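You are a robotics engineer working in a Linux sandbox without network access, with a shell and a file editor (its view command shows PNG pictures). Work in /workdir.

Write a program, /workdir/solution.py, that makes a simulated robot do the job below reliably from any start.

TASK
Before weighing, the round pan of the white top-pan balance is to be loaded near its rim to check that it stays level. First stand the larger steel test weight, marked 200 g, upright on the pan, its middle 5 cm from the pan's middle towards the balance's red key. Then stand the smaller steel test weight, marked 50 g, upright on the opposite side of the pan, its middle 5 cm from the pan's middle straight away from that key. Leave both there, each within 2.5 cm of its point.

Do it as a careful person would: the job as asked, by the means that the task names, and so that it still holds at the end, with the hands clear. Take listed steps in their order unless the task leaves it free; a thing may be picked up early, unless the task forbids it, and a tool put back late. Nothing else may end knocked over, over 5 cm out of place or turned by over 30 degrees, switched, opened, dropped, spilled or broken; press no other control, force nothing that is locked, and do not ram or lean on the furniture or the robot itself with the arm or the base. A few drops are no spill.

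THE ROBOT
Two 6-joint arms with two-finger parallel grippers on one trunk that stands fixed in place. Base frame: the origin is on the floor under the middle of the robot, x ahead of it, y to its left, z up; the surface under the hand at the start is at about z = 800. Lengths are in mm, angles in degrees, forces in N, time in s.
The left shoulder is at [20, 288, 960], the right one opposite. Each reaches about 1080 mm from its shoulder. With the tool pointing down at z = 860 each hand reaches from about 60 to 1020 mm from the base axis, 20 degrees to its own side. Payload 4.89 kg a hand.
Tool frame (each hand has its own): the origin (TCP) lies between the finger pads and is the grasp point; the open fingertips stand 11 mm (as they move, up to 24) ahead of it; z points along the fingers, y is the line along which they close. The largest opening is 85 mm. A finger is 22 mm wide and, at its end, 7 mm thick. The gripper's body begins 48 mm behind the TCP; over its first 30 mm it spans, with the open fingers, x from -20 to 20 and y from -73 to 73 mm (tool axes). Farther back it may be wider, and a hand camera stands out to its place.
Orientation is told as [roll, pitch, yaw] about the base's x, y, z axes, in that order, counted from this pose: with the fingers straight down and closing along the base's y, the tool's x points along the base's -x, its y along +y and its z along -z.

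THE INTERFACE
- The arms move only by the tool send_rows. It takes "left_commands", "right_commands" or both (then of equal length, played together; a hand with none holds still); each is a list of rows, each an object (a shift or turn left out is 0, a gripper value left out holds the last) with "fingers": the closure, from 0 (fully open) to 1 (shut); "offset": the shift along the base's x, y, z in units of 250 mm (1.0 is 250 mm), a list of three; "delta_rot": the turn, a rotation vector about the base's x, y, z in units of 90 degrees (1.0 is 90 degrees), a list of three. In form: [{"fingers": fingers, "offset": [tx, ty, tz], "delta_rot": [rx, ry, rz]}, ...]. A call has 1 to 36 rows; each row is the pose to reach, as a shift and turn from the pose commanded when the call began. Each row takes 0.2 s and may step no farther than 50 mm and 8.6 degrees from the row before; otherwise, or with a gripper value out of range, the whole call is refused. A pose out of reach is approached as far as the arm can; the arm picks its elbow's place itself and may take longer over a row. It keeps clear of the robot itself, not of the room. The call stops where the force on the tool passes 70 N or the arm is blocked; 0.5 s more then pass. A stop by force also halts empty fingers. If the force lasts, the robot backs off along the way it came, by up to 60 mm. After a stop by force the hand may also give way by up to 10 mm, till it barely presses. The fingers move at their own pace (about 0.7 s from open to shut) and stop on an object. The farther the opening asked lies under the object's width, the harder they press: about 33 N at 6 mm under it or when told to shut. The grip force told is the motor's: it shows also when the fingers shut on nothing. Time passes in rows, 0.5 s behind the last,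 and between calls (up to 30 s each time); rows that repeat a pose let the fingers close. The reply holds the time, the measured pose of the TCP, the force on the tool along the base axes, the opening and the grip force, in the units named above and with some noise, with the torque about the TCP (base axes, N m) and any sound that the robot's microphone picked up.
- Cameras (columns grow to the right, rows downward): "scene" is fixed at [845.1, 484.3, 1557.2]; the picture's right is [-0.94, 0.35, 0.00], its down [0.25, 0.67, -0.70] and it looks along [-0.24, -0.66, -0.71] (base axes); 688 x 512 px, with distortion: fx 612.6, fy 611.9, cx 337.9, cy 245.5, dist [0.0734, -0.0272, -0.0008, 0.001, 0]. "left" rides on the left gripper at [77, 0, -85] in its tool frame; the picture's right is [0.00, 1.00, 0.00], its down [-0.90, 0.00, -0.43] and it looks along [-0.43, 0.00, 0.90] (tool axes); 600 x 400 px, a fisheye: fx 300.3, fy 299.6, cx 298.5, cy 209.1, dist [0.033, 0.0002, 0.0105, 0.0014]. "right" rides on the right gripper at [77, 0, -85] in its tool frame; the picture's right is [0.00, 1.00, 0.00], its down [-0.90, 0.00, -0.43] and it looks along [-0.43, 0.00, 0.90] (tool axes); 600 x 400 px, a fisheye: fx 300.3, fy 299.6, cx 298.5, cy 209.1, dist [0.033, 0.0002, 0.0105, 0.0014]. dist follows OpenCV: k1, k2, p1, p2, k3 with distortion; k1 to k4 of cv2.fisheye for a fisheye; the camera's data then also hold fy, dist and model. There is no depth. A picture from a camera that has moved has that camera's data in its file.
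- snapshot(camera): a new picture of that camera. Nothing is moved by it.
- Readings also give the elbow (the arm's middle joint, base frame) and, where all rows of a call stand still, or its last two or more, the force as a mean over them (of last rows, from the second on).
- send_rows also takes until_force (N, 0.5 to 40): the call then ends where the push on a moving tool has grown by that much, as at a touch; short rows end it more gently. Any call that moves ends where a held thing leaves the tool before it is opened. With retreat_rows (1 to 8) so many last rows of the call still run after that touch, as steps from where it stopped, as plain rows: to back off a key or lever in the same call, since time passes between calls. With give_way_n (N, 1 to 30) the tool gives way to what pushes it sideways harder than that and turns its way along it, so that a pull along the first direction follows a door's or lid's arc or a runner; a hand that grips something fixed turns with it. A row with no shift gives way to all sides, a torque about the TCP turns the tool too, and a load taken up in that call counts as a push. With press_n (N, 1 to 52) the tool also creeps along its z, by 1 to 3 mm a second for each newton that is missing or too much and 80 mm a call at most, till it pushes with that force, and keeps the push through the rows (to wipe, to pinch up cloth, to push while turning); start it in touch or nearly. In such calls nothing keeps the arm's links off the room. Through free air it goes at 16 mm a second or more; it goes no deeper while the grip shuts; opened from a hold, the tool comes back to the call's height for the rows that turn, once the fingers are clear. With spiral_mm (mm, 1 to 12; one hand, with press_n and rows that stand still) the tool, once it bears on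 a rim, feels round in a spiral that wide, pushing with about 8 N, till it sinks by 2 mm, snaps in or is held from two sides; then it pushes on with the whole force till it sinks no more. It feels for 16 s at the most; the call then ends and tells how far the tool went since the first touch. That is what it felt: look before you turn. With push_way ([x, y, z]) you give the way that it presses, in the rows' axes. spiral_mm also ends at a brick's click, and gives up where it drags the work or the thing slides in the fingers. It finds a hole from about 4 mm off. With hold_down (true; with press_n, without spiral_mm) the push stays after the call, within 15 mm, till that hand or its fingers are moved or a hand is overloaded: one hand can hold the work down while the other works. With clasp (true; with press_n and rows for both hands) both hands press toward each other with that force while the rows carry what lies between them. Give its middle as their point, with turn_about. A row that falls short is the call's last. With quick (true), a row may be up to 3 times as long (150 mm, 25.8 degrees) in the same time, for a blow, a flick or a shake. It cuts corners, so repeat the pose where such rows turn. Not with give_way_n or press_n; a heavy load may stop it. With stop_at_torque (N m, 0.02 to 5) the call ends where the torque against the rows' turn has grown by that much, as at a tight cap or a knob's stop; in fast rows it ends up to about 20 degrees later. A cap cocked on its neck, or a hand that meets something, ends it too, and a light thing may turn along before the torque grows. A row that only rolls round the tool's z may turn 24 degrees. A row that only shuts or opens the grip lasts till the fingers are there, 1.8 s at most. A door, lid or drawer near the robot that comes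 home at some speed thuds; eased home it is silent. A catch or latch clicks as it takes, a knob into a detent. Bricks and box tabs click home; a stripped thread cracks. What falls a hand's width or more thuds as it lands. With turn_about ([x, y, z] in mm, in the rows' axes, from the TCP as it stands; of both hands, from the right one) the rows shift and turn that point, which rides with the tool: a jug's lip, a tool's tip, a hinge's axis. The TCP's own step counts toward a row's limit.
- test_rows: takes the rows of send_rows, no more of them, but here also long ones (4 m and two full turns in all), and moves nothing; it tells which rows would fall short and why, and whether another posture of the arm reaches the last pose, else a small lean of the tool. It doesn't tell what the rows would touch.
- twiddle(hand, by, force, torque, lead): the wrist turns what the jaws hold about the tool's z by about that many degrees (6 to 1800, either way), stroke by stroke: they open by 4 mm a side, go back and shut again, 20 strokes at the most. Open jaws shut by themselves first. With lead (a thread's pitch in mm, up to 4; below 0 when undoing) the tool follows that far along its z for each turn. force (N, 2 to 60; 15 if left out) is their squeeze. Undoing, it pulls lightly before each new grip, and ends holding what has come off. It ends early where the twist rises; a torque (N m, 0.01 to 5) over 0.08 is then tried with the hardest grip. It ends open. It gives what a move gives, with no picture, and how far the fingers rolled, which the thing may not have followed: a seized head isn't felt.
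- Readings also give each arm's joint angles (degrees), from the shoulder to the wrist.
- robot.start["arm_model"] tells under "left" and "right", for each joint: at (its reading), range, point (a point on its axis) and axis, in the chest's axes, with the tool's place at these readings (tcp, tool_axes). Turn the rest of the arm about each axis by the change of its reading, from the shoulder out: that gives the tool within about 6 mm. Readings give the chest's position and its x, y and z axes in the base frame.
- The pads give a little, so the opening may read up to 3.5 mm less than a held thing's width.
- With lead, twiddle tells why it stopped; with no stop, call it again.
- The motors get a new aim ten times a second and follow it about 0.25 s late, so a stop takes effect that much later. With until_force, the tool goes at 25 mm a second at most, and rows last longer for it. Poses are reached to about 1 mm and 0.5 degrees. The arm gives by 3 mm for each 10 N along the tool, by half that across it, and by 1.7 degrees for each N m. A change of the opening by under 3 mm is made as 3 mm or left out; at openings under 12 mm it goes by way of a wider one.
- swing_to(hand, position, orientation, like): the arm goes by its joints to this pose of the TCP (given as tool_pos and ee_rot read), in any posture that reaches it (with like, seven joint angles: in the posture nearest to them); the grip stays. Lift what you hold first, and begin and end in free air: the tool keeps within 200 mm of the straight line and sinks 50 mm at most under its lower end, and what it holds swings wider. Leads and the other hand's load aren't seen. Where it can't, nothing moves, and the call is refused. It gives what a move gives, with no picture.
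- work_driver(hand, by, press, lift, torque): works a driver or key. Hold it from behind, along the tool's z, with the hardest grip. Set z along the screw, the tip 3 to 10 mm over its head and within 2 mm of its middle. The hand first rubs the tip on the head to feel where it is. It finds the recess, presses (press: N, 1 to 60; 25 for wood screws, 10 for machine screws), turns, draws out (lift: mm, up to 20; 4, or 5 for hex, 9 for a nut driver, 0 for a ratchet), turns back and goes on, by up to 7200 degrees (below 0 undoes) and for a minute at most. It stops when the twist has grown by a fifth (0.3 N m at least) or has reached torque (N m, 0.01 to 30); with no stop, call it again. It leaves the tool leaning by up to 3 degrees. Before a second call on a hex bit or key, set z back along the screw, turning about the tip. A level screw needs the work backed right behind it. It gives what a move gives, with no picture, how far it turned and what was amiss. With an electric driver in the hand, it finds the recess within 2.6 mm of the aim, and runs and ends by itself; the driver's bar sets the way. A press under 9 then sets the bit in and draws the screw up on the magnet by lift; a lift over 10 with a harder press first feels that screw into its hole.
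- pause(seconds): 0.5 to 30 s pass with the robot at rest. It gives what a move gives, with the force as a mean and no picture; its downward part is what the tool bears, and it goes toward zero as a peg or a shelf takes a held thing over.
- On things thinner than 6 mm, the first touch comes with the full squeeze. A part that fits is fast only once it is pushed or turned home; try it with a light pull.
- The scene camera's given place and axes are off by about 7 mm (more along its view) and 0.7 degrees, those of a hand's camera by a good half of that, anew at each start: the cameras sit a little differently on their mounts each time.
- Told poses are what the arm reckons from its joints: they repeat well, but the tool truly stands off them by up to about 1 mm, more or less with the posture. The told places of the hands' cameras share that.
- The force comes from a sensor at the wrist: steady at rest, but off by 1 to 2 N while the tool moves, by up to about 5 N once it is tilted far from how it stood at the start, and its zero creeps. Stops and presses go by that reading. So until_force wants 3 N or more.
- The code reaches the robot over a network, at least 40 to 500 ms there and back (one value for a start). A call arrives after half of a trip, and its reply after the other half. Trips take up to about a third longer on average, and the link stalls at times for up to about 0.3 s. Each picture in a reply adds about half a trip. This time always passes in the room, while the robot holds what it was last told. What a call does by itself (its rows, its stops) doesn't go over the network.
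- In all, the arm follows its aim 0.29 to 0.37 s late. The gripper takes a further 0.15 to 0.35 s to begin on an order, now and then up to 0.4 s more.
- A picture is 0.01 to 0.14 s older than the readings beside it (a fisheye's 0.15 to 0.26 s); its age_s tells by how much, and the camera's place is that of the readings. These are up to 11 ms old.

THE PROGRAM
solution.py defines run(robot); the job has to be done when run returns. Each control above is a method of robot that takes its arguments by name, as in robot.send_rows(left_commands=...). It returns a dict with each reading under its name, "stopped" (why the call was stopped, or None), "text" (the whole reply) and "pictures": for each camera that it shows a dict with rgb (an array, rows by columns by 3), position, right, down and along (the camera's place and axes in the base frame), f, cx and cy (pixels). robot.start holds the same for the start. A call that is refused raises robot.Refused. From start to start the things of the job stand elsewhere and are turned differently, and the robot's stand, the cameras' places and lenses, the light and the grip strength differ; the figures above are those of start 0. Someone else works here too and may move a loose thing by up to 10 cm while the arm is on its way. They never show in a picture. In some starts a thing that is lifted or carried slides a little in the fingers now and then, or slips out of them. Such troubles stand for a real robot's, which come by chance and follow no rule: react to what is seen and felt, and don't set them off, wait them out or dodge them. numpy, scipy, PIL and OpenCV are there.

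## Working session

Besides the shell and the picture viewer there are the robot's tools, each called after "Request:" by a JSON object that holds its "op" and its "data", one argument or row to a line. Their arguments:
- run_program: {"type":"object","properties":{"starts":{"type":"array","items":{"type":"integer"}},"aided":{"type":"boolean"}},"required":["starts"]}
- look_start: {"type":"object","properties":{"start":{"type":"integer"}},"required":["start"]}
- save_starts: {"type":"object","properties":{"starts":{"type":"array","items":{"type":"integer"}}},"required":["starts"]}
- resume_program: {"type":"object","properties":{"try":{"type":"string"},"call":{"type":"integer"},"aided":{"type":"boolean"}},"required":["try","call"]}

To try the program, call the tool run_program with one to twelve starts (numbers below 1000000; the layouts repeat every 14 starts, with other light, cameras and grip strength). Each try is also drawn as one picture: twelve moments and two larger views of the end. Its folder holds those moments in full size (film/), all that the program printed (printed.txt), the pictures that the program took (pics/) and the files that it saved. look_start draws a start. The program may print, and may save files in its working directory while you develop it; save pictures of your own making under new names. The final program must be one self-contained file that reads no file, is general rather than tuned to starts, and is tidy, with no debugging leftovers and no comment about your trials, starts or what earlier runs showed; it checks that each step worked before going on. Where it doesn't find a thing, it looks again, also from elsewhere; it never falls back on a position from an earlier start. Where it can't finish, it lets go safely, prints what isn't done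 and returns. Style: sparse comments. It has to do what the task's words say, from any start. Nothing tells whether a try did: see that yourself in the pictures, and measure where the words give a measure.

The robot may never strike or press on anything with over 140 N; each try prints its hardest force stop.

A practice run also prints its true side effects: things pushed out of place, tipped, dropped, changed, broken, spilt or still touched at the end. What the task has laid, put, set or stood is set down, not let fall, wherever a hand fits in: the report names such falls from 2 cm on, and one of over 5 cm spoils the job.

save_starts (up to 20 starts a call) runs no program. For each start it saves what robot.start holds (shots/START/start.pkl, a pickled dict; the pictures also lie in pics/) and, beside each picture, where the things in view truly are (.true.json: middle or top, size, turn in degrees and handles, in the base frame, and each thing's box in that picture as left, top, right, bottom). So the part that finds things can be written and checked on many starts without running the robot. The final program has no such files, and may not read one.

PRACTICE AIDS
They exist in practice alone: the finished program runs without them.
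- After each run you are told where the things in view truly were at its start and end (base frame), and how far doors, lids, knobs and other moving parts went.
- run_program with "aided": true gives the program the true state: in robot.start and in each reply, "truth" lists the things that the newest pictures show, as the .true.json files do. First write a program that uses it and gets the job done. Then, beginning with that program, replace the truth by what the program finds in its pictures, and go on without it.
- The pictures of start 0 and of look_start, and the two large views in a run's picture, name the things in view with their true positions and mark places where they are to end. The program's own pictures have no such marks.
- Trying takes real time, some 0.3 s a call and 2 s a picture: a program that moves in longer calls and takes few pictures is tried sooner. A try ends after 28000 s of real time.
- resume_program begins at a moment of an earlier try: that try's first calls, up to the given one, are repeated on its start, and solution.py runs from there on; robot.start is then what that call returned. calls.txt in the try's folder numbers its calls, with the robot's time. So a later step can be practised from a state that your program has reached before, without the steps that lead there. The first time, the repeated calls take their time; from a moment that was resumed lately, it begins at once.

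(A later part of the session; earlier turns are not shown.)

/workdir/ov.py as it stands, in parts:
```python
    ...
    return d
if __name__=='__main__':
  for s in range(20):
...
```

View /workdir/pics/ov0.jpg

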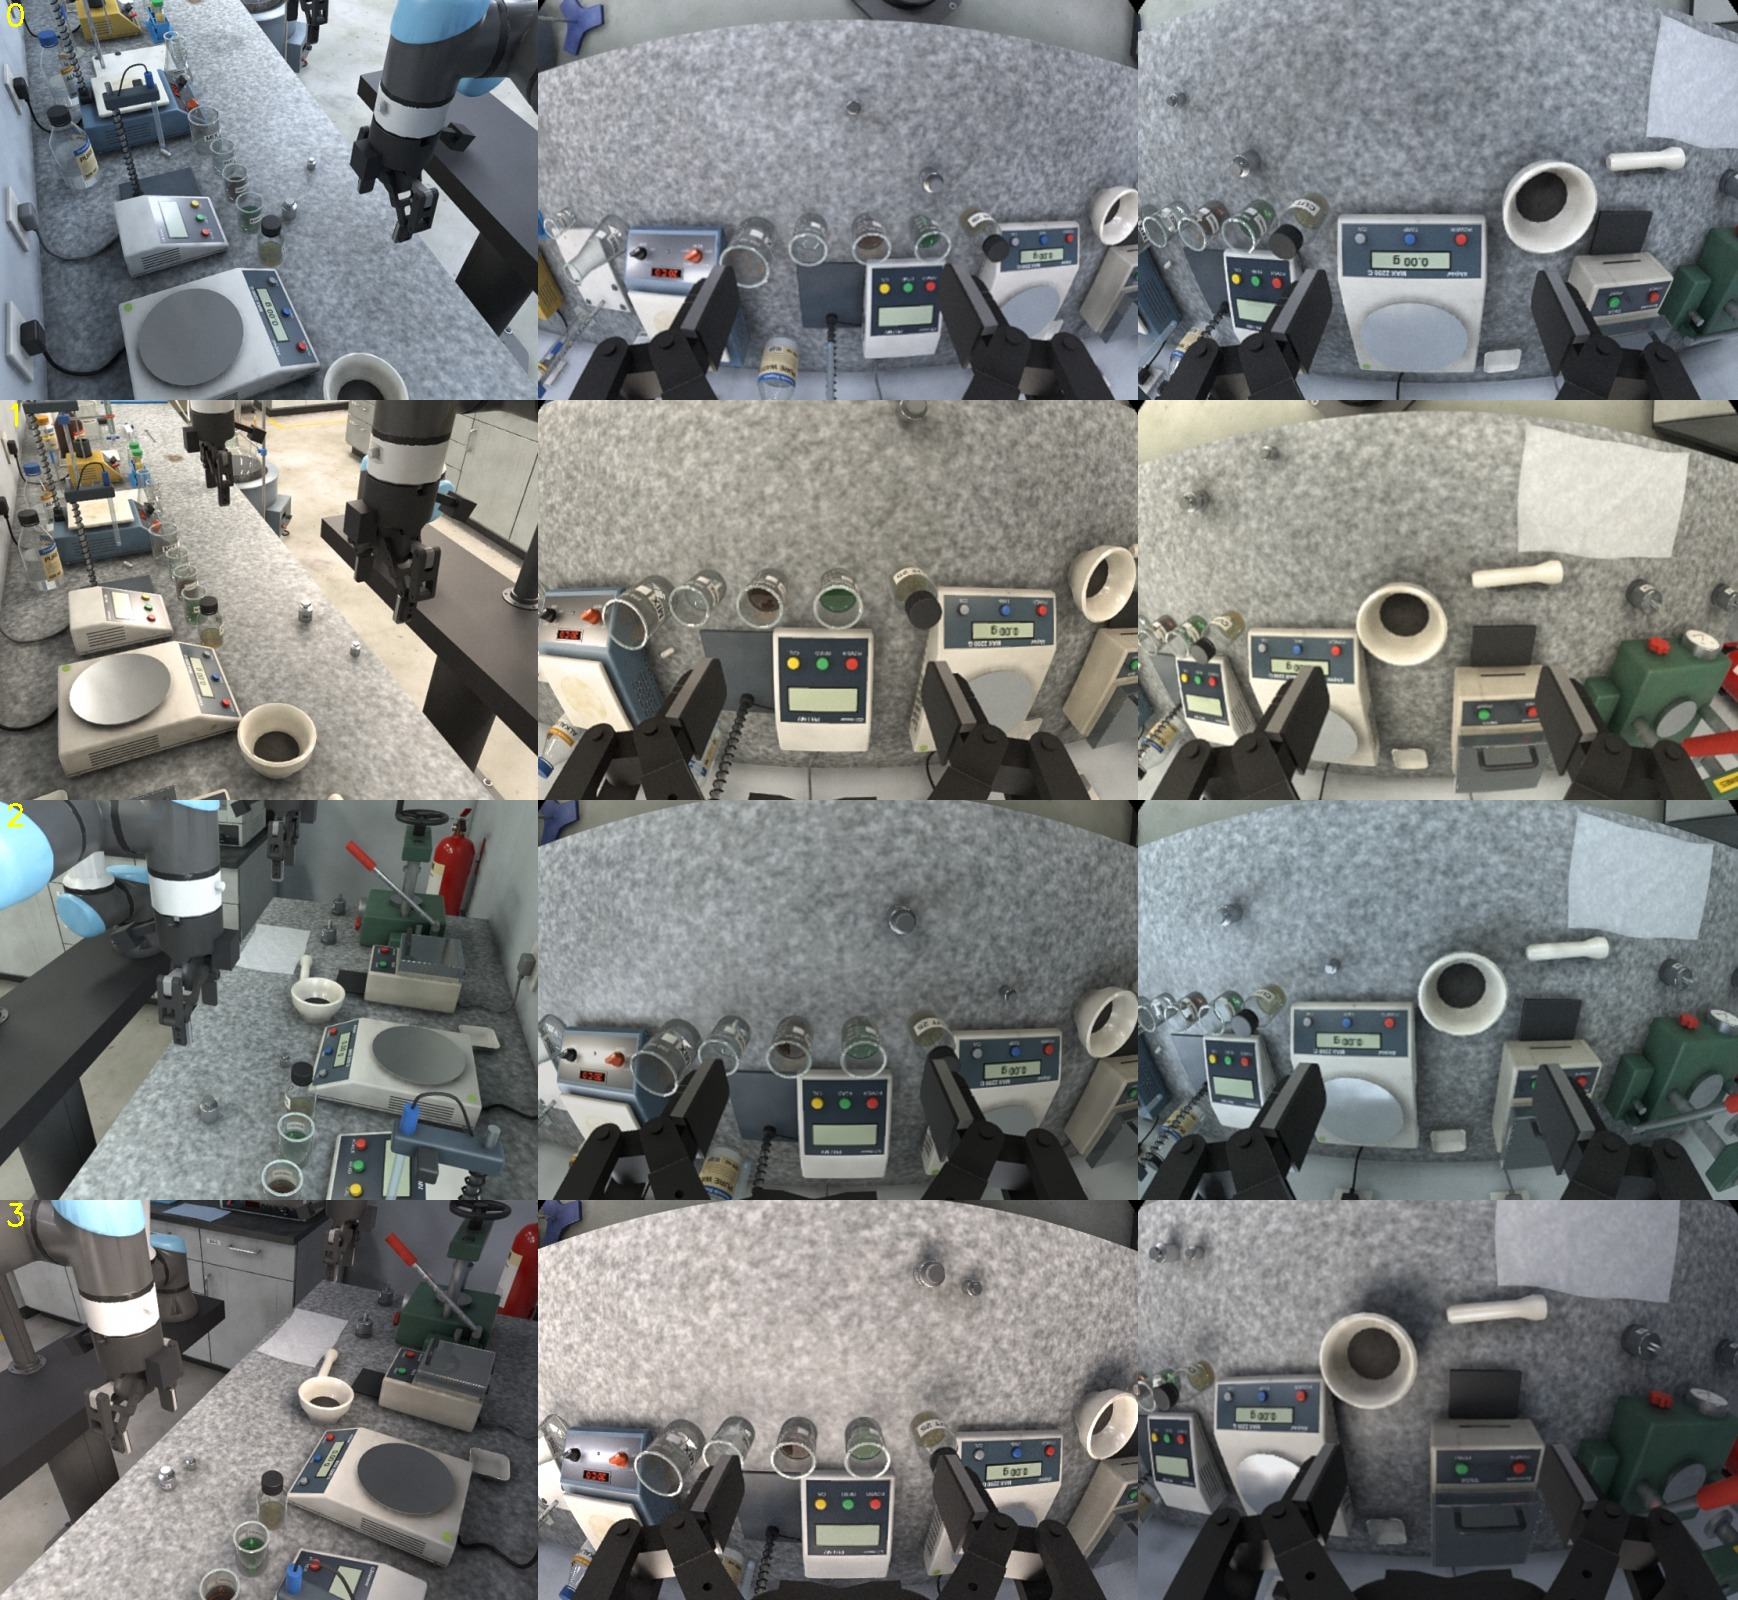

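View /workdir/pics/ov1.jpg

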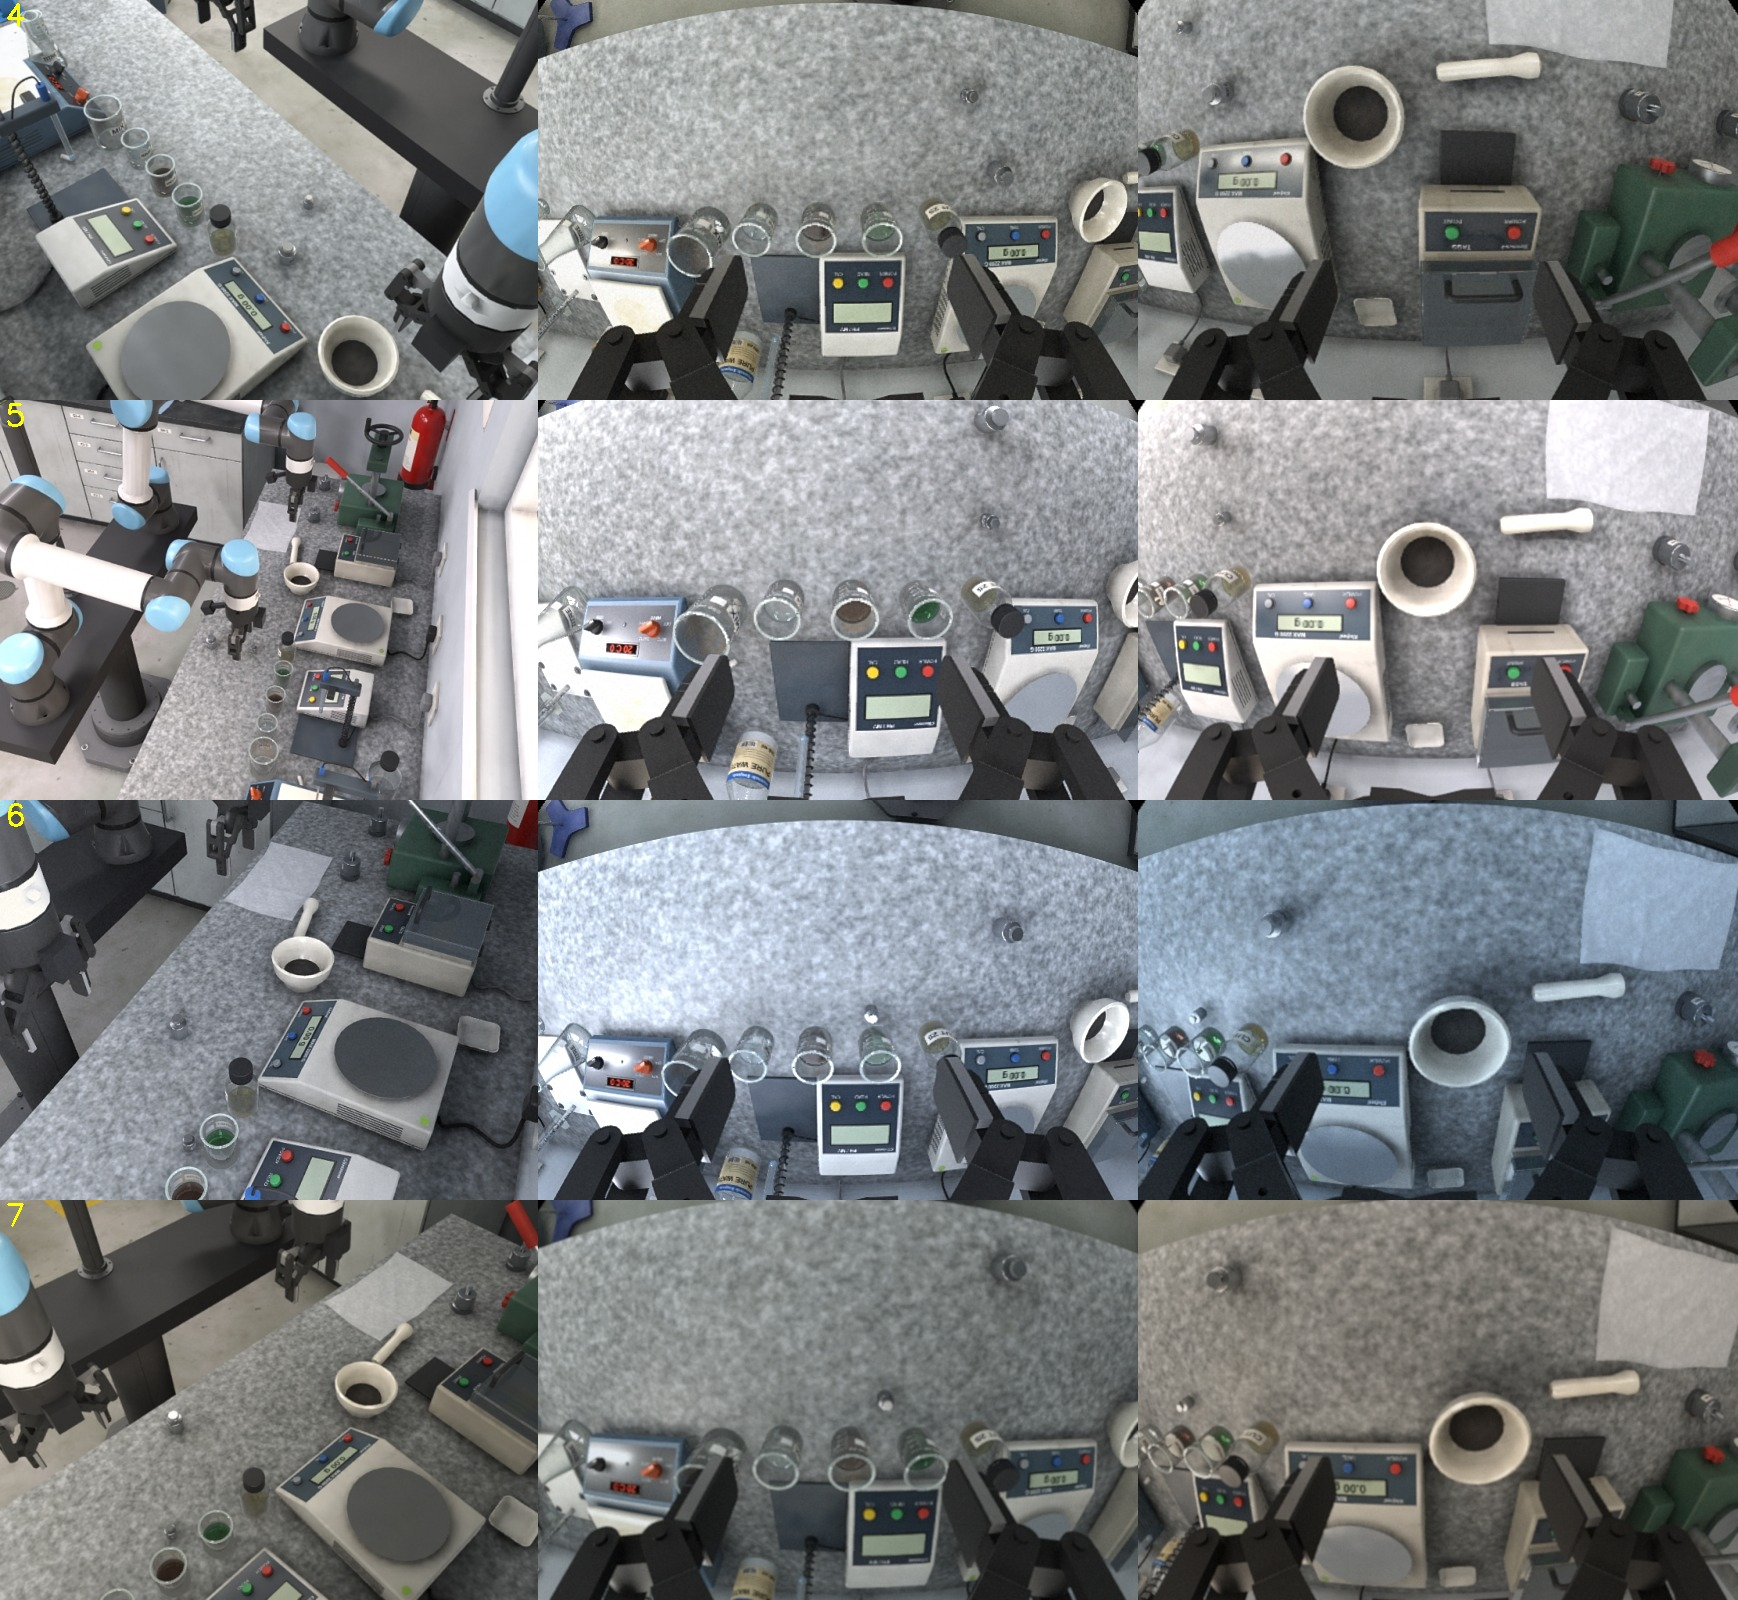

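View /workdir/pics/ov2.jpg

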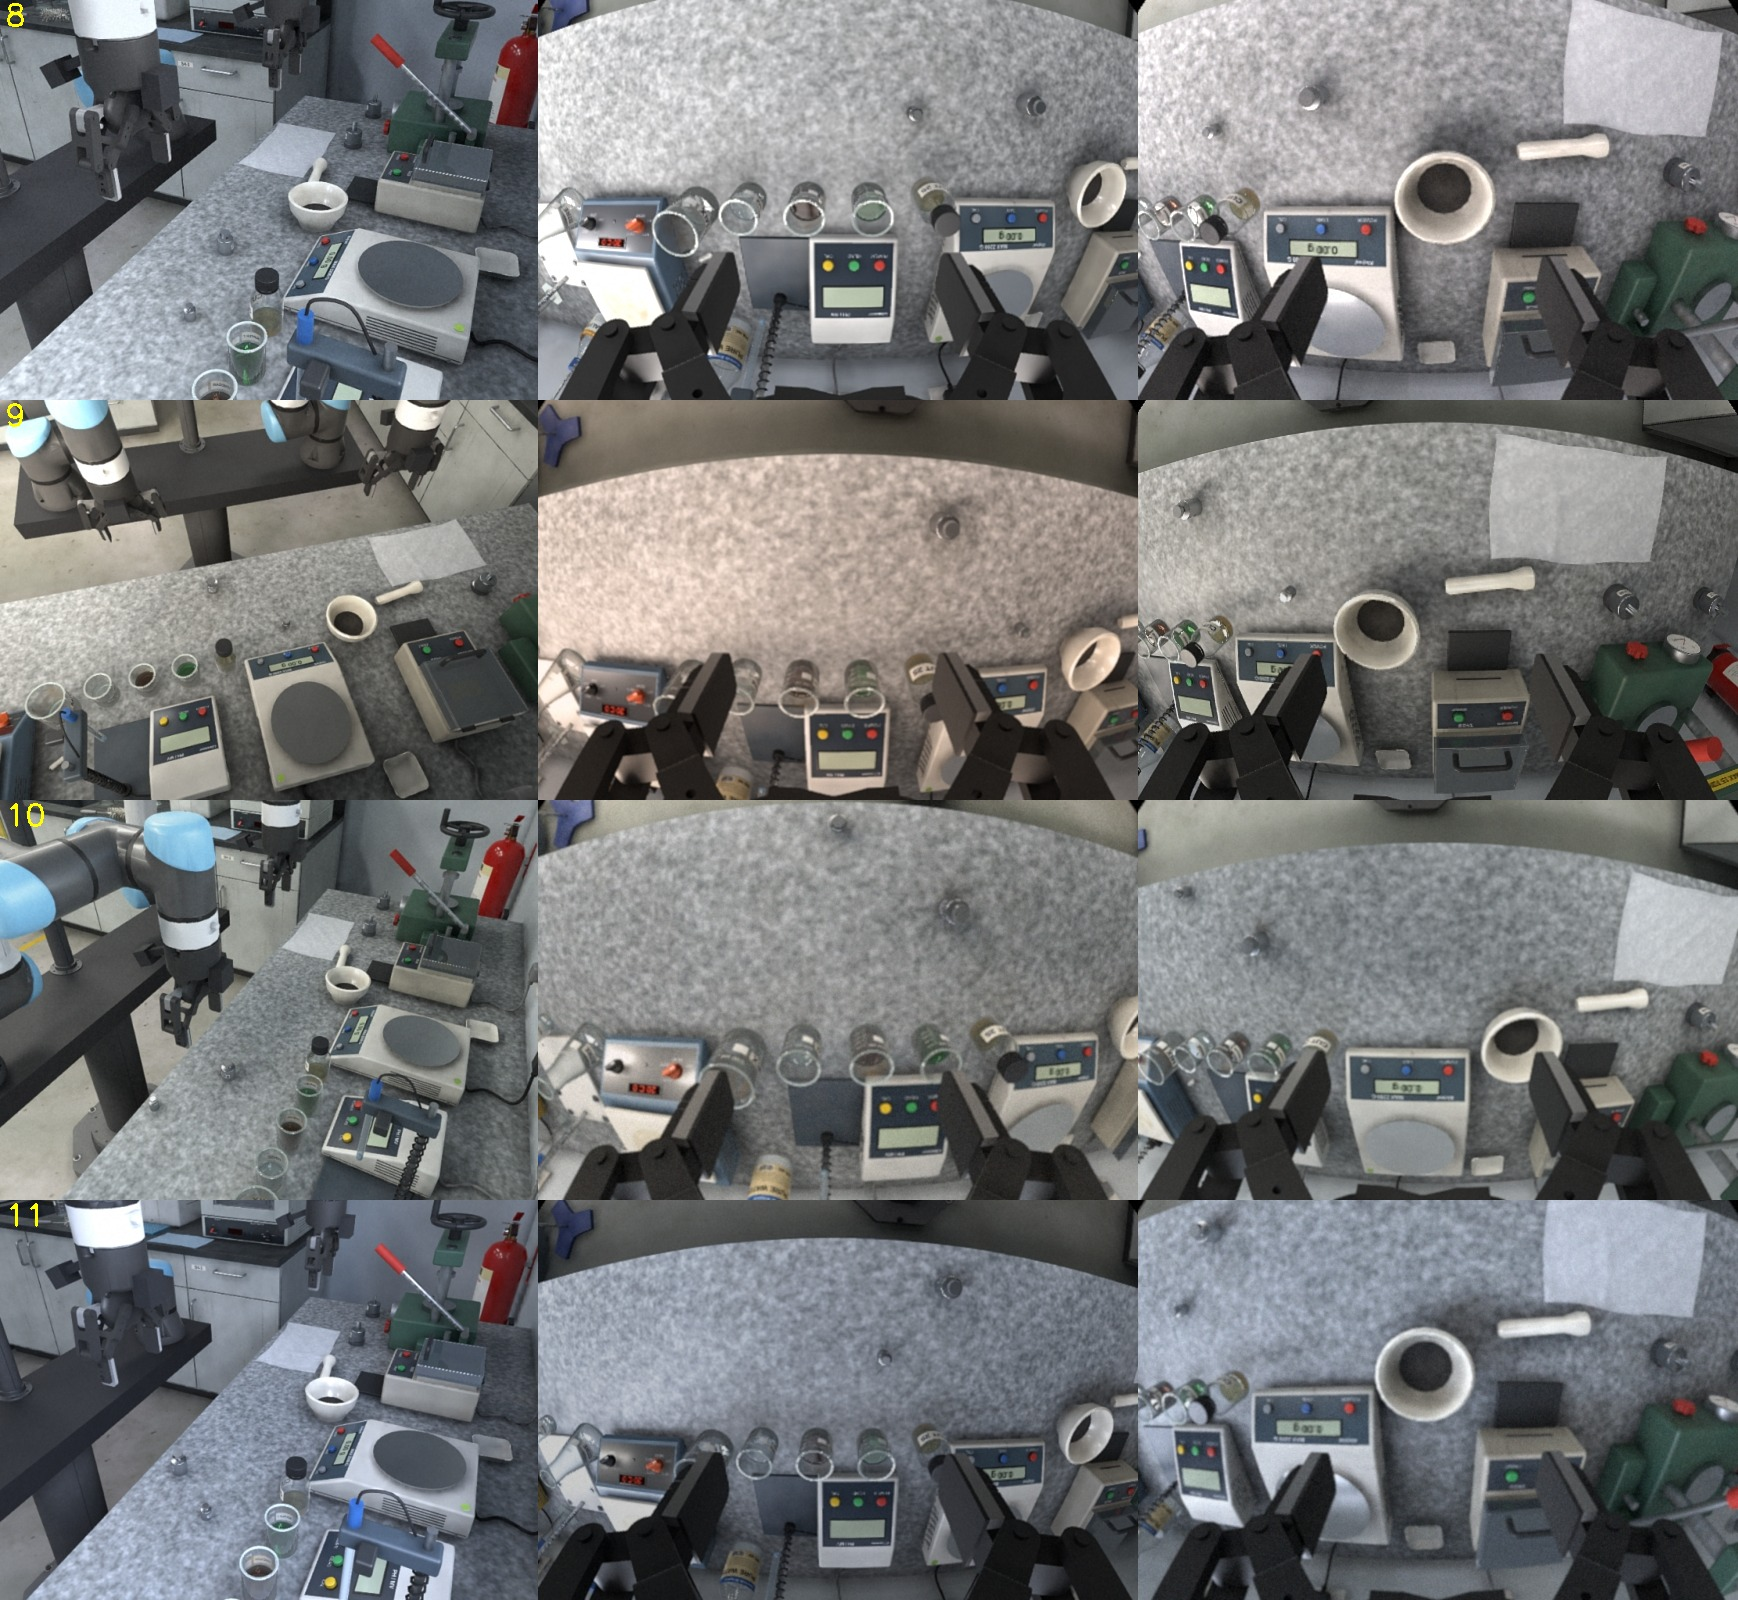

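```bash
cd /workdir; cat > solution.py <<'E'
import numpy as np, time
from scipy.spatial.transform import Rotation as Rot
R0=np.diag([-1.,1,-1])
def att(az,tilt):
    return Rot.from_euler('z',az,degrees=True).as_matrix()@Rot.from_euler('y',-tilt,degrees=True).as_matrix()@np.diag([1.,-1,-1])
class H:
    def __init__(s,robot): s.r=robot; s.last=robot.start
    def pose(s,h): return np.array(s.last[h+'_tool_pos']),Rot.from_euler('xyz',s.last[h+'_ee_rot'],degrees=True).as_matrix()@R0
    def rows(s,h,p,R,f=None,step=35):
        p0,Ra=s.pose(h); rv=Rot.from_matrix(R@Ra.T).as_rotvec(degrees=True); d=np.array(p)-p0
        n=int(max(1,np.ceil(np.linalg.norm(d)/step),np.ceil(np.linalg.norm(rv)/8)))
        rows=[dict(offset=list(d*(i+1)/n/250),delta_rot=list(rv*(i+1)/n/90)) for i in range(n)]
        if f is not None:
            for r in rows: r['fingers']=f
        return rows
    def go(s,h,p,R,f=None,step=35,hold=2,**k):
        rows=s.rows(h,p,R,f,step); rows+=rows[-1:]*hold
        t=time.time()
        s.last=s.r.send_rows(**{h+'_commands':rows},**k)
        l=s.last
        print(h,np.round(p,1),l['time_s'],l['stopped'],l[h+'_tool_pos'],l[h+'_ee_rot'],l[h+'_joint angles'],l[h+'_gripper_width'],l[h+'_finger_force'],l[h+'_contact_force'],list(l['pictures']),round(time.time()-t,1))
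def run(robot):
    h=H(robot)
    print([m for m in dir(robot) if m[0]!='_'])
    T=robot.start['truth']; print(T)
    h.go('right',[350,-520,1150],R0)
    print(h.last['text'])
    print(robot.test_rows(left_commands=h.rows('left',[1000,0,900],R0,step=3000)))
    h.go('left',[500,100,1100],att(90,0))
    h.go('left',[500,100,1100],att(0,0))
    h.go('left',[500,100,1100],att(0,30))
    print(h.last['text'])
E
sed -i "s/att(90,0))/att(90,0))/" solution.py; cat >> solution.py <<'E'
    for p in [[480,0,1000],[480,-100,1000],[480,-200,1000],[400,-100,1000]]:
        h.go('left',p,att(0,30)); r=robot.snapshot(camera='left')
    print(r['text'])
    for p in [[500,-128,900],[500,-168,900],[530,-128,870],[400,-245,900],[430,-245,860]]:
        h.go('left',p,att(0,30)); r=robot.snapshot(camera='left')
    h.go('left',[430,-245,1000],att(0,30))
    for p in [[650,100,1050],[750,100,1050],[780,100,980]]:
        h.go('left',p,att(-10,30)); r=robot.snapshot(camera='left')
    robot.snapshot(camera='scene')
E
```

```text
(no output)
```

Request:
{"op": "run_program", "data": {
  "starts": [0],
  "aided": true
}}

```text
start 0: the program ran to its end; ended at 42 s after 31 calls; force stops 0; side effects: none; picture: runs/002_start0/film.png
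truly, at the start (base frame, mm): test weight middle [560.0, -128.0, 822.0], turned 4.0 degrees; top pan balance pan top [820.0, 100.0, 872.0], turned -90.0 degrees; test weight middle [456.0, -245.0, 814.0], turned -8.0 degrees; sample bottle cap middle [635.0, -40.0, 897.0], turned -90.0 degrees; top pan balance tare key middle [661.0, 100.0, 839.0], slid to -0.0 (shut 0.0, open 3.0); top pan balance power key middle [661.0, 165.0, 839.0], slid to -0.0 (shut 0.0, open 3.0); top pan balance cal key middle [661.0, 35.0, 839.0], slid to -0.0 (shut 0.0, open 3.0); mortar middle [610.0, 270.0, 832.0], turned -90.0 degrees; sample bottle middle [635.0, -40.0, 851.0], turned -90.0 degrees; acidity meter electrode holder middle [804.0, -283.0, 1052.0], slid to 0.1 (shut 0.0, open 110.0); glass beaker middle [645.0, -310.0, 836.0], turned -90.0 degrees; glass beaker middle [645.0, -220.0, 836.0], turned -90.0 degrees; top pan balance middle [780.0, 100.0, 836.0], turned -90.0 degrees; glass beaker middle [660.0, -400.0, 847.0], turned -90.0 degrees; glass beaker middle [645.0, -130.0, 836.0], turned -90.0 degrees; tag printer print key middle [740.0, 385.0, 890.0], slid to -0.0 (shut 0.0, open 3.0)
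truly, at the end (base frame, mm): test weight middle [560.0, -128.0, 822.0], turned 4.0 degrees; top pan balance pan top [820.0, 100.0, 872.0], turned -90.0 degrees; test weight middle [456.0, -245.0, 814.0], turned -8.0 degrees; top pan balance middle [780.0, 100.0, 836.0], turned -90.0 degrees; top pan balance tare key middle [661.0, 100.0, 839.0], slid to -0.0 (shut 0.0, open 3.0); top pan balance power key middle [661.0, 165.0, 839.0], slid to -0.0 (shut 0.0, open 3.0); top pan balance cal key middle [661.0, 35.0, 839.0], slid to -0.0 (shut 0.0, open 3.0); sample bottle cap middle [635.0, -40.0, 897.0], turned -90.0 degrees; sample bottle middle [635.0, -40.0, 851.0], turned -90.0 degrees; acidity meter power key middle [742.0, -110.0, 842.0], slid to -0.0 (shut 0.0, open 3.0); top pan balance plug middle [1038.0, 60.0, 930.0], turned -90.0 degrees; top pan balance cord middle [994.0, 62.0, 829.0]; mortar middle [610.0, 270.0, 832.0], turned -90.0 degrees; acidity meter read key middle [742.0, -150.0, 842.0], slid to -0.0 (shut 0.0, open 3.0); weighing boat middle [950.0, 260.0, 809.0], turned -85.0 degrees; tag printer print key middle [740.0, 385.0, 890.0], slid to -0.0 (shut 0.0, open 3.0)
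truly, parts that move: top pan balance tare key slides from 0 (shut) to 3 (open) mm: -0 at the start, -0 to -0 on the way, -0 at the end; top pan balance power key slides from 0 (shut) to 3 (open) mm: -0 at the start, -0 to -0 on the way, -0 at the end; top pan balance cal key slides from 0 (shut) to 3 (open) mm: -0 at the start, -0 to -0 on the way, -0 at the end; acidity meter electrode holder slides from 0 (shut) to 110 (open) mm: 0.1 at the start, 0.1 to 0.1 on the way, 0.1 at the end; tag printer print key slides from 0 (shut) to 3 (open) mm: -0 at the start, -0 to -0 on the way, -0 at the end; acidity meter power key slides from 0 (shut) to 3 (open) mm: -0 at the start, -0 to -0 on the way, -0 at the end; acidity meter read key slides from 0 (shut) to 3 (open) mm: -0 at the start, -0 to -0 on the way, -0 at the end; tag printer power key slides from 0 (shut) to 3 (open) mm: -0 at the start, -0 to -0 on the way, -0 at the end
_tool_pos: [349.9, -519.6, 1149.8]
right_ee_rot: [0.0, 0.0, 0.0]
right_contact_force: [-0.3, 0.0, 0.1]
right_mean force: [-0.18, 0.23, 0.06]
right_torque: [0.01, -0.04, 0.0]
right_gripper_width: 85.1
right_finger_force: 0.0
right_joint angles: [-44.9, -29.8, 0.0, 110.5, 80.7, 90.0, -44.9]
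right_elbow: [-84.9, -266.1, 1329.1]
left joints allow a turn about the tool's z of: [20.0, -330.0]
chest position: [-0.1, 0.0, 960.2]
chest axes: [[1.0, 0.0, 0.0], [0.0, 1.0, 0.0], [0.0, 0.0, 1.0]]
left [ 480    0 1000] 14.3 None [480.8, -0.2, 999.6] [0.4, 30.2, -179.8] [39.4, 10.2, 0.0, 112.3, 146.9, 108.4, -144.5] 85.1 0.0 [1.2, -1.0, -1.1] [] 2.7
left [ 480 -100 1000] 16.3 None [479.4, -100.2, 999.8] [-0.1, 30.0, -179.8] [47.3, 20.2, 0.0, 98.1, 139.6, 111.7, -136.6] 85.1 0.1 [1.2, -0.4, -0.9] [] 1.8
left [ 480 -200 1000] 18.2 None [480.2, -200.2, 1000.6] [-0.2, 29.9, 179.7] [53.0, 30.9, 0.0, 81.2, 131.1, 113.5, -131.2] 85.1 0.1 [1.3, -1.0, -1.9] [] 1.8
left [ 400 -100 1000] 20.4 None [399.9, -99.4, 999.8] [0.0, 30.1, -179.8] [53.5, 15.3, 0.0, 104.2, 138.5, 113.8, -130.4] 85.1 0.1 [1.0, -0.9, -0.8] [] 2.1
taken
left [ 500 -128  900] 22.8 None [500.3, -128.6, 900.3] [0.0, 30.1, -179.8] [47.7, 31.8, 0.0, 97.5, 150.5, 111.8, -136.3] 85.1 0.0 [0.9, -0.3, -1.3] [] 2.2
left [ 500 -168  900] 24.6 None [499.2, -167.2, 899.5] [0.0, 30.1, 179.7] [50.0, 35.2, 0.0, 91.3, 147.1, 112.5, -134.4] 85.1 0.0 [0.9, -1.1, -1.7] [] 1.7
left [ 530 -128  870] 26.4 None [530.5, -128.2, 869.9] [0.1, 30.0, -179.8] [45.6, 36.2, 0.0, 95.5, 153.6, 111.0, -138.3] 85.1 0.0 [1.1, -1.3, -1.4] [] 1.9
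left [ 400 -245  900] 28.9 None [400.3, -245.1, 900.7] [0.0, 30.0, -179.8] [60.7, 38.0, 0.0, 84.7, 138.4, 115.9, -122.7] 85.1 0.1 [1.2, -0.8, -2.0] [] 3.0
left [ 430 -245  860] 30.7 None [430.1, -245.5, 859.6] [0.1, 30.0, 179.7] [58.6, 42.4, 0.0, 84.2, 143.5, 115.1, -125.5] 85.1 0.0 [1.1, -1.2, -1.4] [] 1.7
left [ 430 -245 1000] 33.1 None [429.9, -244.8, 1000.5] [0.0, 29.6, -179.9] [58.5, 33.2, 0.0, 76.5, 126.3, 114.9, -125.1] 85.1 0.1 [0.2, -1.5, -1.4] [] 2.4
left [ 650  100 1050] 36.7 None [650.4, 100.0, 1049.9] [0.1, 29.9, 169.8] [18.4, 13.4, 0.0, 101.2, 144.3, 94.0, -172.9] 85.1 0.0 [1.3, -0.8, -1.2] [] 4.5
left [ 750  100 1050] 38.8 None [749.4, 100.1, 1050.1] [0.1, 30.3, 170.4] [15.7, 24.4, 0.0, 86.3, 140.9, 92.9, -174.8] 85.1 0.1 [1.1, -1.1, -1.4] [] 1.9
left [780 100 980] 41.6 None [779.7, 99.7, 979.5] [0.1, 30.2, 170.3] [15.0, 31.8, 0.0, 86.0, 147.8, 92.6, -175.4] 85.1 0.1 [1.0, -1.2, -1.2] [] 2.6
```

```bash
cd /workdir; ls runs runs/002_start0 runs/002_start0/pics; sed -n 1p runs/002_start0/printed.txt; sed -n 3,60p runs/002_start0/printed.txt | cut -c1-900; cat runs/002_start0/calls.txt | head -8
```

```text
runs:
002_start0

runs/002_start0:
calls.txt
film
film.png
pics
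printed.txt
solution.py

runs/002_start0/pics:
000_left.json
000_left.png
000_right.json
000_right.png
000_scene.json
000_scene.png
009_left.json
009_left.png
011_left.json
011_left.png
014_left.json
014_left.png
016_left.json
016_left.png
018_left.json
018_left.png
021_left.json
021_left.png
023_left.json
023_left.png
025_left.json
025_left.png
028_left.json
028_left.png
032_left.json
032_left.png
034_left.json
034_left.png
036_left.json
036_left.png
038_scene.json
038_scene.png
['Refused', 'start']
right [ 350 -520 1150] 2.9 None [349.9, -519.6, 1149.8] [0.0, 0.0, 0.0] [-44.9, -29.8, 0.0, 110.5, 80.7, 90.0, -44.9] 85.1 0.1 [0.1, 0.5, -0.2] [] 3.2
time_s: 2.9
left_tool_pos: [544.8, 131.2, 1085.3]
left_ee_rot: [0.0, 0.0, 0.0]
left_contact_force: [0.1, -0.6, -0.5]
left_mean force: [-0.03, -0.54, -0.05]
left_torque: [0.08, 0.01, 0.0]
left_gripper_width: 85.1
left_finger_force: 0.1
left_joint angles: [17.0, 8.1, 0.0, 89.8, 97.9, 90.0, 17.1]
left_elbow: [115.0, 396.0, 1381.0]
right_tool_pos: [349.9, -519.6, 1149.8]
right_ee_rot: [0.0, 0.0, 0.0]
right_contact_force: [0.1, 0.5, -0.2]
right_mean force: [-0.41, -0.06, -0.13]
right_torque: [-0.06, 0.02, 0.0]
right_gripper_width: 85.1
right_finger_force: 0.1
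right_joint angles: [-44.9, -29.8, 0.0, 110.5, 80.7, 90.0, -44.9]
right_elbow: [-84.9, -266.1, 1329.1]
right joints allow a turn about the tool's z of: [220.0, -130.0]
chest position: [-0.1, 0.0, 960.2]
chest axes: [[1.0, 0.0, 0.0], [0.0, 1.0, 0.0], [0.0, 0.0, 1.0]]
{'stopped': None, 'text': 'left hand would fall short: row 1 (row 1: joint 3 at its end (1 is at the shoulder); short by 147.0 mm and 0.0 degrees; no clear posture reaches the last pose from here)', 'left hand would fall short': 'row 1 (row 1: joint 3 at its end (1 is at the shoulder); short by 147.0 mm and 0.0 degrees; no clear posture reaches the last pose from here)', 'truth': [{'name': 'test weight', 'centre': [560.0, -128.0, 822.0], 'size': [31.0, 31.0, 45.0], 'yaw': 4.0, 'tilt': 0, 'foot_top_z': [800.0, 845.0]}, {'name': 'top pan balance pan', 'top': [820.0, 100.0, 872.0], 'size': [110.0, 110.0], 'yaw': -90.0}, {'name': 'test weight', 'centre': [456.0, -245.0, 814.0], 'size': [19.0, 19.0, 28.0], 'yaw': -8.0, 'tilt': 0, 'foot_top_z': [800.0, 828.0]}, {'name': 'sample bottle cap', 'centre': [635.0, -40.0, 897.0], 'size': [36.0, 36.0, 18.0], 'yaw': -90.0, 'tilt': 0, 'foot_top_z': [888
left [ 500  100 1100] 6.6 None [500.0, 100.0, 1100.2] [0.2, -0.1, -89.7] [21.8, 4.9, 0.0, 91.1, 96.3, 90.0, -68.0] 85.1 0.0 [0.3, -0.6, 0.0] [] 3.9
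left [ 500  100 1100] 10.2 None [500.0, 99.8, 1100.2] [-0.1, 0.2, 179.7] [21.9, 5.0, 0.0, 91.1, 96.2, 90.1, -158.4] 85.1 0.1 [-0.1, 0.0, -0.6] [] 4.0
left [ 500  100 1100] 12.1 None [499.4, 100.5, 1099.7] [-0.3, 29.7, 179.8] [27.9, -4.1, 0.0, 111.8, 134.4, 103.6, -155.5] 85.1 0.0 [1.1, -0.8, -1.8] [] 2.1
time_s: 12.1
left_tool_pos: [499.4, 100.5, 1099.7]
left_ee_rot: [-0.3, 29.7, 179.8]
left_contact_force: [1.1, -0.8, -1.8]
left_mean force: [1.2, -0.8, -1.31]
left_torque: [0.09, 0.01, 0.07]
left_gripper_width: 85.1
left_finger_force: 0.0
left_joint angles: [27.9, -4.1, 0.0, 111.8, 134.4, 103.6, -155.5]
left_elbow: [29.9, 428.1, 1384.0]
right_tool_pos: [349.9, -519.6, 1149.8]
right_ee_rot: [0.0, 0.0, 0.0]
right_contact_force: [-0.3, 0.0, 0.1]
right_mean force: [-0.18, 0.23, 0.06]
right_torque: [0.01, -0.04, 0.0]
right_gripper_width: 85.1
right_finger_force: 0.0
right_joint angles: [-44.9, -29.8, 0.0, 110.5, 80.7, 90.0, -44.9]
right_elbow: [-84.9, -266.1, 1329.1]
left joints allow a turn about the tool's z of: [20.0, -330.0]
chest position: [-0.1, 0.0, 960.2]
chest axes: [[1.0, 0.0, 0.0], [0.0, 1.0, 0.0], [0.0, 0.0, 1.0]]
left [ 480    0 1000] 14.3 None [480.8, -0.2, 999.6] [0.4, 30.2, -179.8] [39.4, 10.2, 0.0, 112.3, 146.9, 108.4, -144.5] 85.1 0.0 [1.2, -1.0, -1.1] [] 2.7
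left [ 480 -100 1000] 16.3 None [479.4, -100.2, 999.8] [-0.1, 30.0, -179.8] [47.3, 20.2, 0.0, 98.1, 139.6, 111.7, -136.6] 85.1 0.1 [1.2, -0.4, -0.9] [] 1.8
left [ 480 -200 1000] 18.2 None [480.2, -200.2, 1000.6] [-0.2, 29.9, 179.7] [53.0, 30.9, 0.0, 81.2, 131.1, 113.5, -131.2] 85.1 0.1 [1.3, -1.0, -1.9] [] 1.8
left [ 400 -100 1000] 20.4 None [399.9, -99.4, 999.8] [0.0, 30.1, -179.8] [53.5, 15.3, 0.0, 104.2, 138.5, 113.8, -130.4] 85.1 0.1 [1.0, -0.9, -0.8] [] 2.1
taken
left [ 500 -128  900] 22.8 None [500.3, -128.6, 900.3] [0.0, 30.1, -179.8] [47.7, 31.8, 0.0, 97.5, 150.5, 111.8, -136.3] 85.1 0.0 [0.9, -0.3, -1.3] [] 2.2
left [ 500 -168  900] 24.6 None [499.2, -167.2, 899.5] [0.0, 30.1, 179.7] [50.0, 35.2, 0.0, 91.3, 147.1, 112.5, -134.4] 85.1 0.0 [0.9, -1.1, -1.7] [] 1.7
left [ 530 -128  870] 26.4 None [530.5, -128.2, 869.9] [0.1, 30.0, -179.8] [45.6, 36.2, 0.0, 95.5, 153.6, 111.0, -138.3] 85.1 0.0 [1.1, -1.3, -1.4] [] 1.9
left [ 400 -245  900] 28.9 None [400.3, -245.1, 900.7] [0.0, 30.0, -179.8] [60.7, 38.0, 0.0, 84.7, 138.4, 115.9, -122.7] 85.1 0.1 [1.2, -0.8, -2.0] [] 3.0
1 2.9 s send_rows
2 3.1 s test_rows
3 6.6 s send_rows
4 10.2 s send_rows
5 12.1 s send_rows
6 14.3 s send_rows
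7 14.4 s snapshot
8 16.3 s send_rows
```

View /workdir/runs/002_start0/film.png

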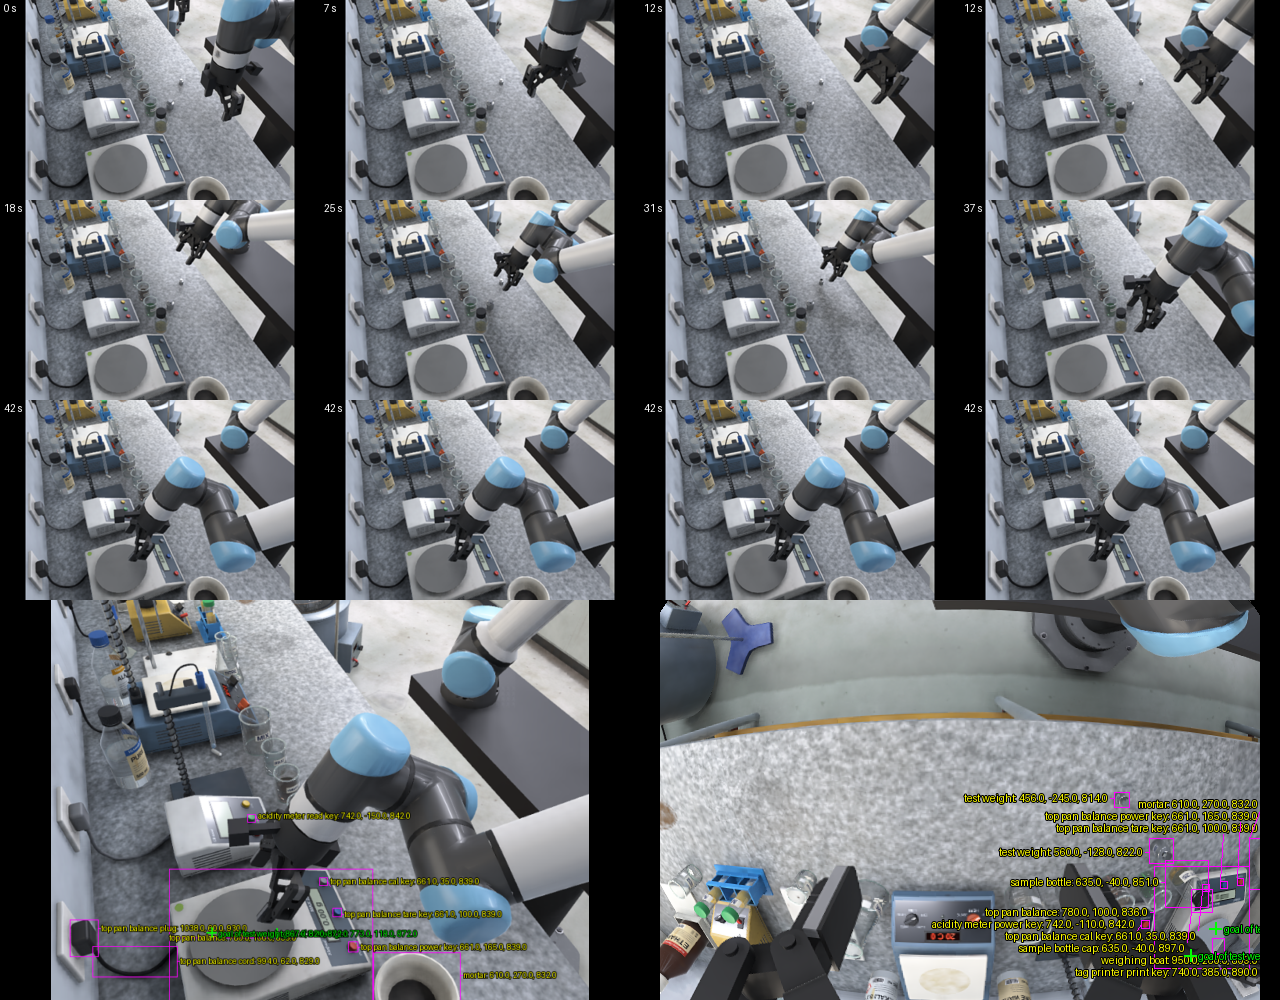

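```bash
cd /workdir; cat > mont.py <<'E'
import sys,cv2,numpy as np,os
def mont(files,out,cols=3,scale=1.0):
    ims=[]
    for f in files:
        im=cv2.imread(f) if isinstance(f,str) else f
        im=cv2.resize(im,None,fx=scale,fy=scale,interpolation=cv2.INTER_AREA if scale<1 else cv2.INTER_CUBIC)
        if isinstance(f,str): cv2.putText(im,os.path.basename(f)[:-4],(3,14),0,.5,(0,255,255),1)
        if im.ndim==2: im=cv2.cvtColor(im,cv2.COLOR_GRAY2BGR)
        ims.append(im)
    h=max(i.shape[0] for i in ims); w=max(i.shape[1] for i in ims)
    rows=-(-len(ims)//cols); M=np.zeros((rows*h,cols*w,3),np.uint8)
    for k,i in enumerate(ims): M[k//cols*h:k//cols*h+i.shape[0],k%cols*w:k%cols*w+i.shape[1]]=i
    cv2.imwrite(out,M)
if __name__=='__main__': mont(sys.argv[4:],sys.argv[1],int(sys.argv[2]),float(sys.argv[3]))
E
cd runs/002_start0/pics; python3 /workdir/mont.py /workdir/pics/m.png 3 1 0{11,14,18,23,25,28,32,34,36}_left.png
```

```text
(no output)
```

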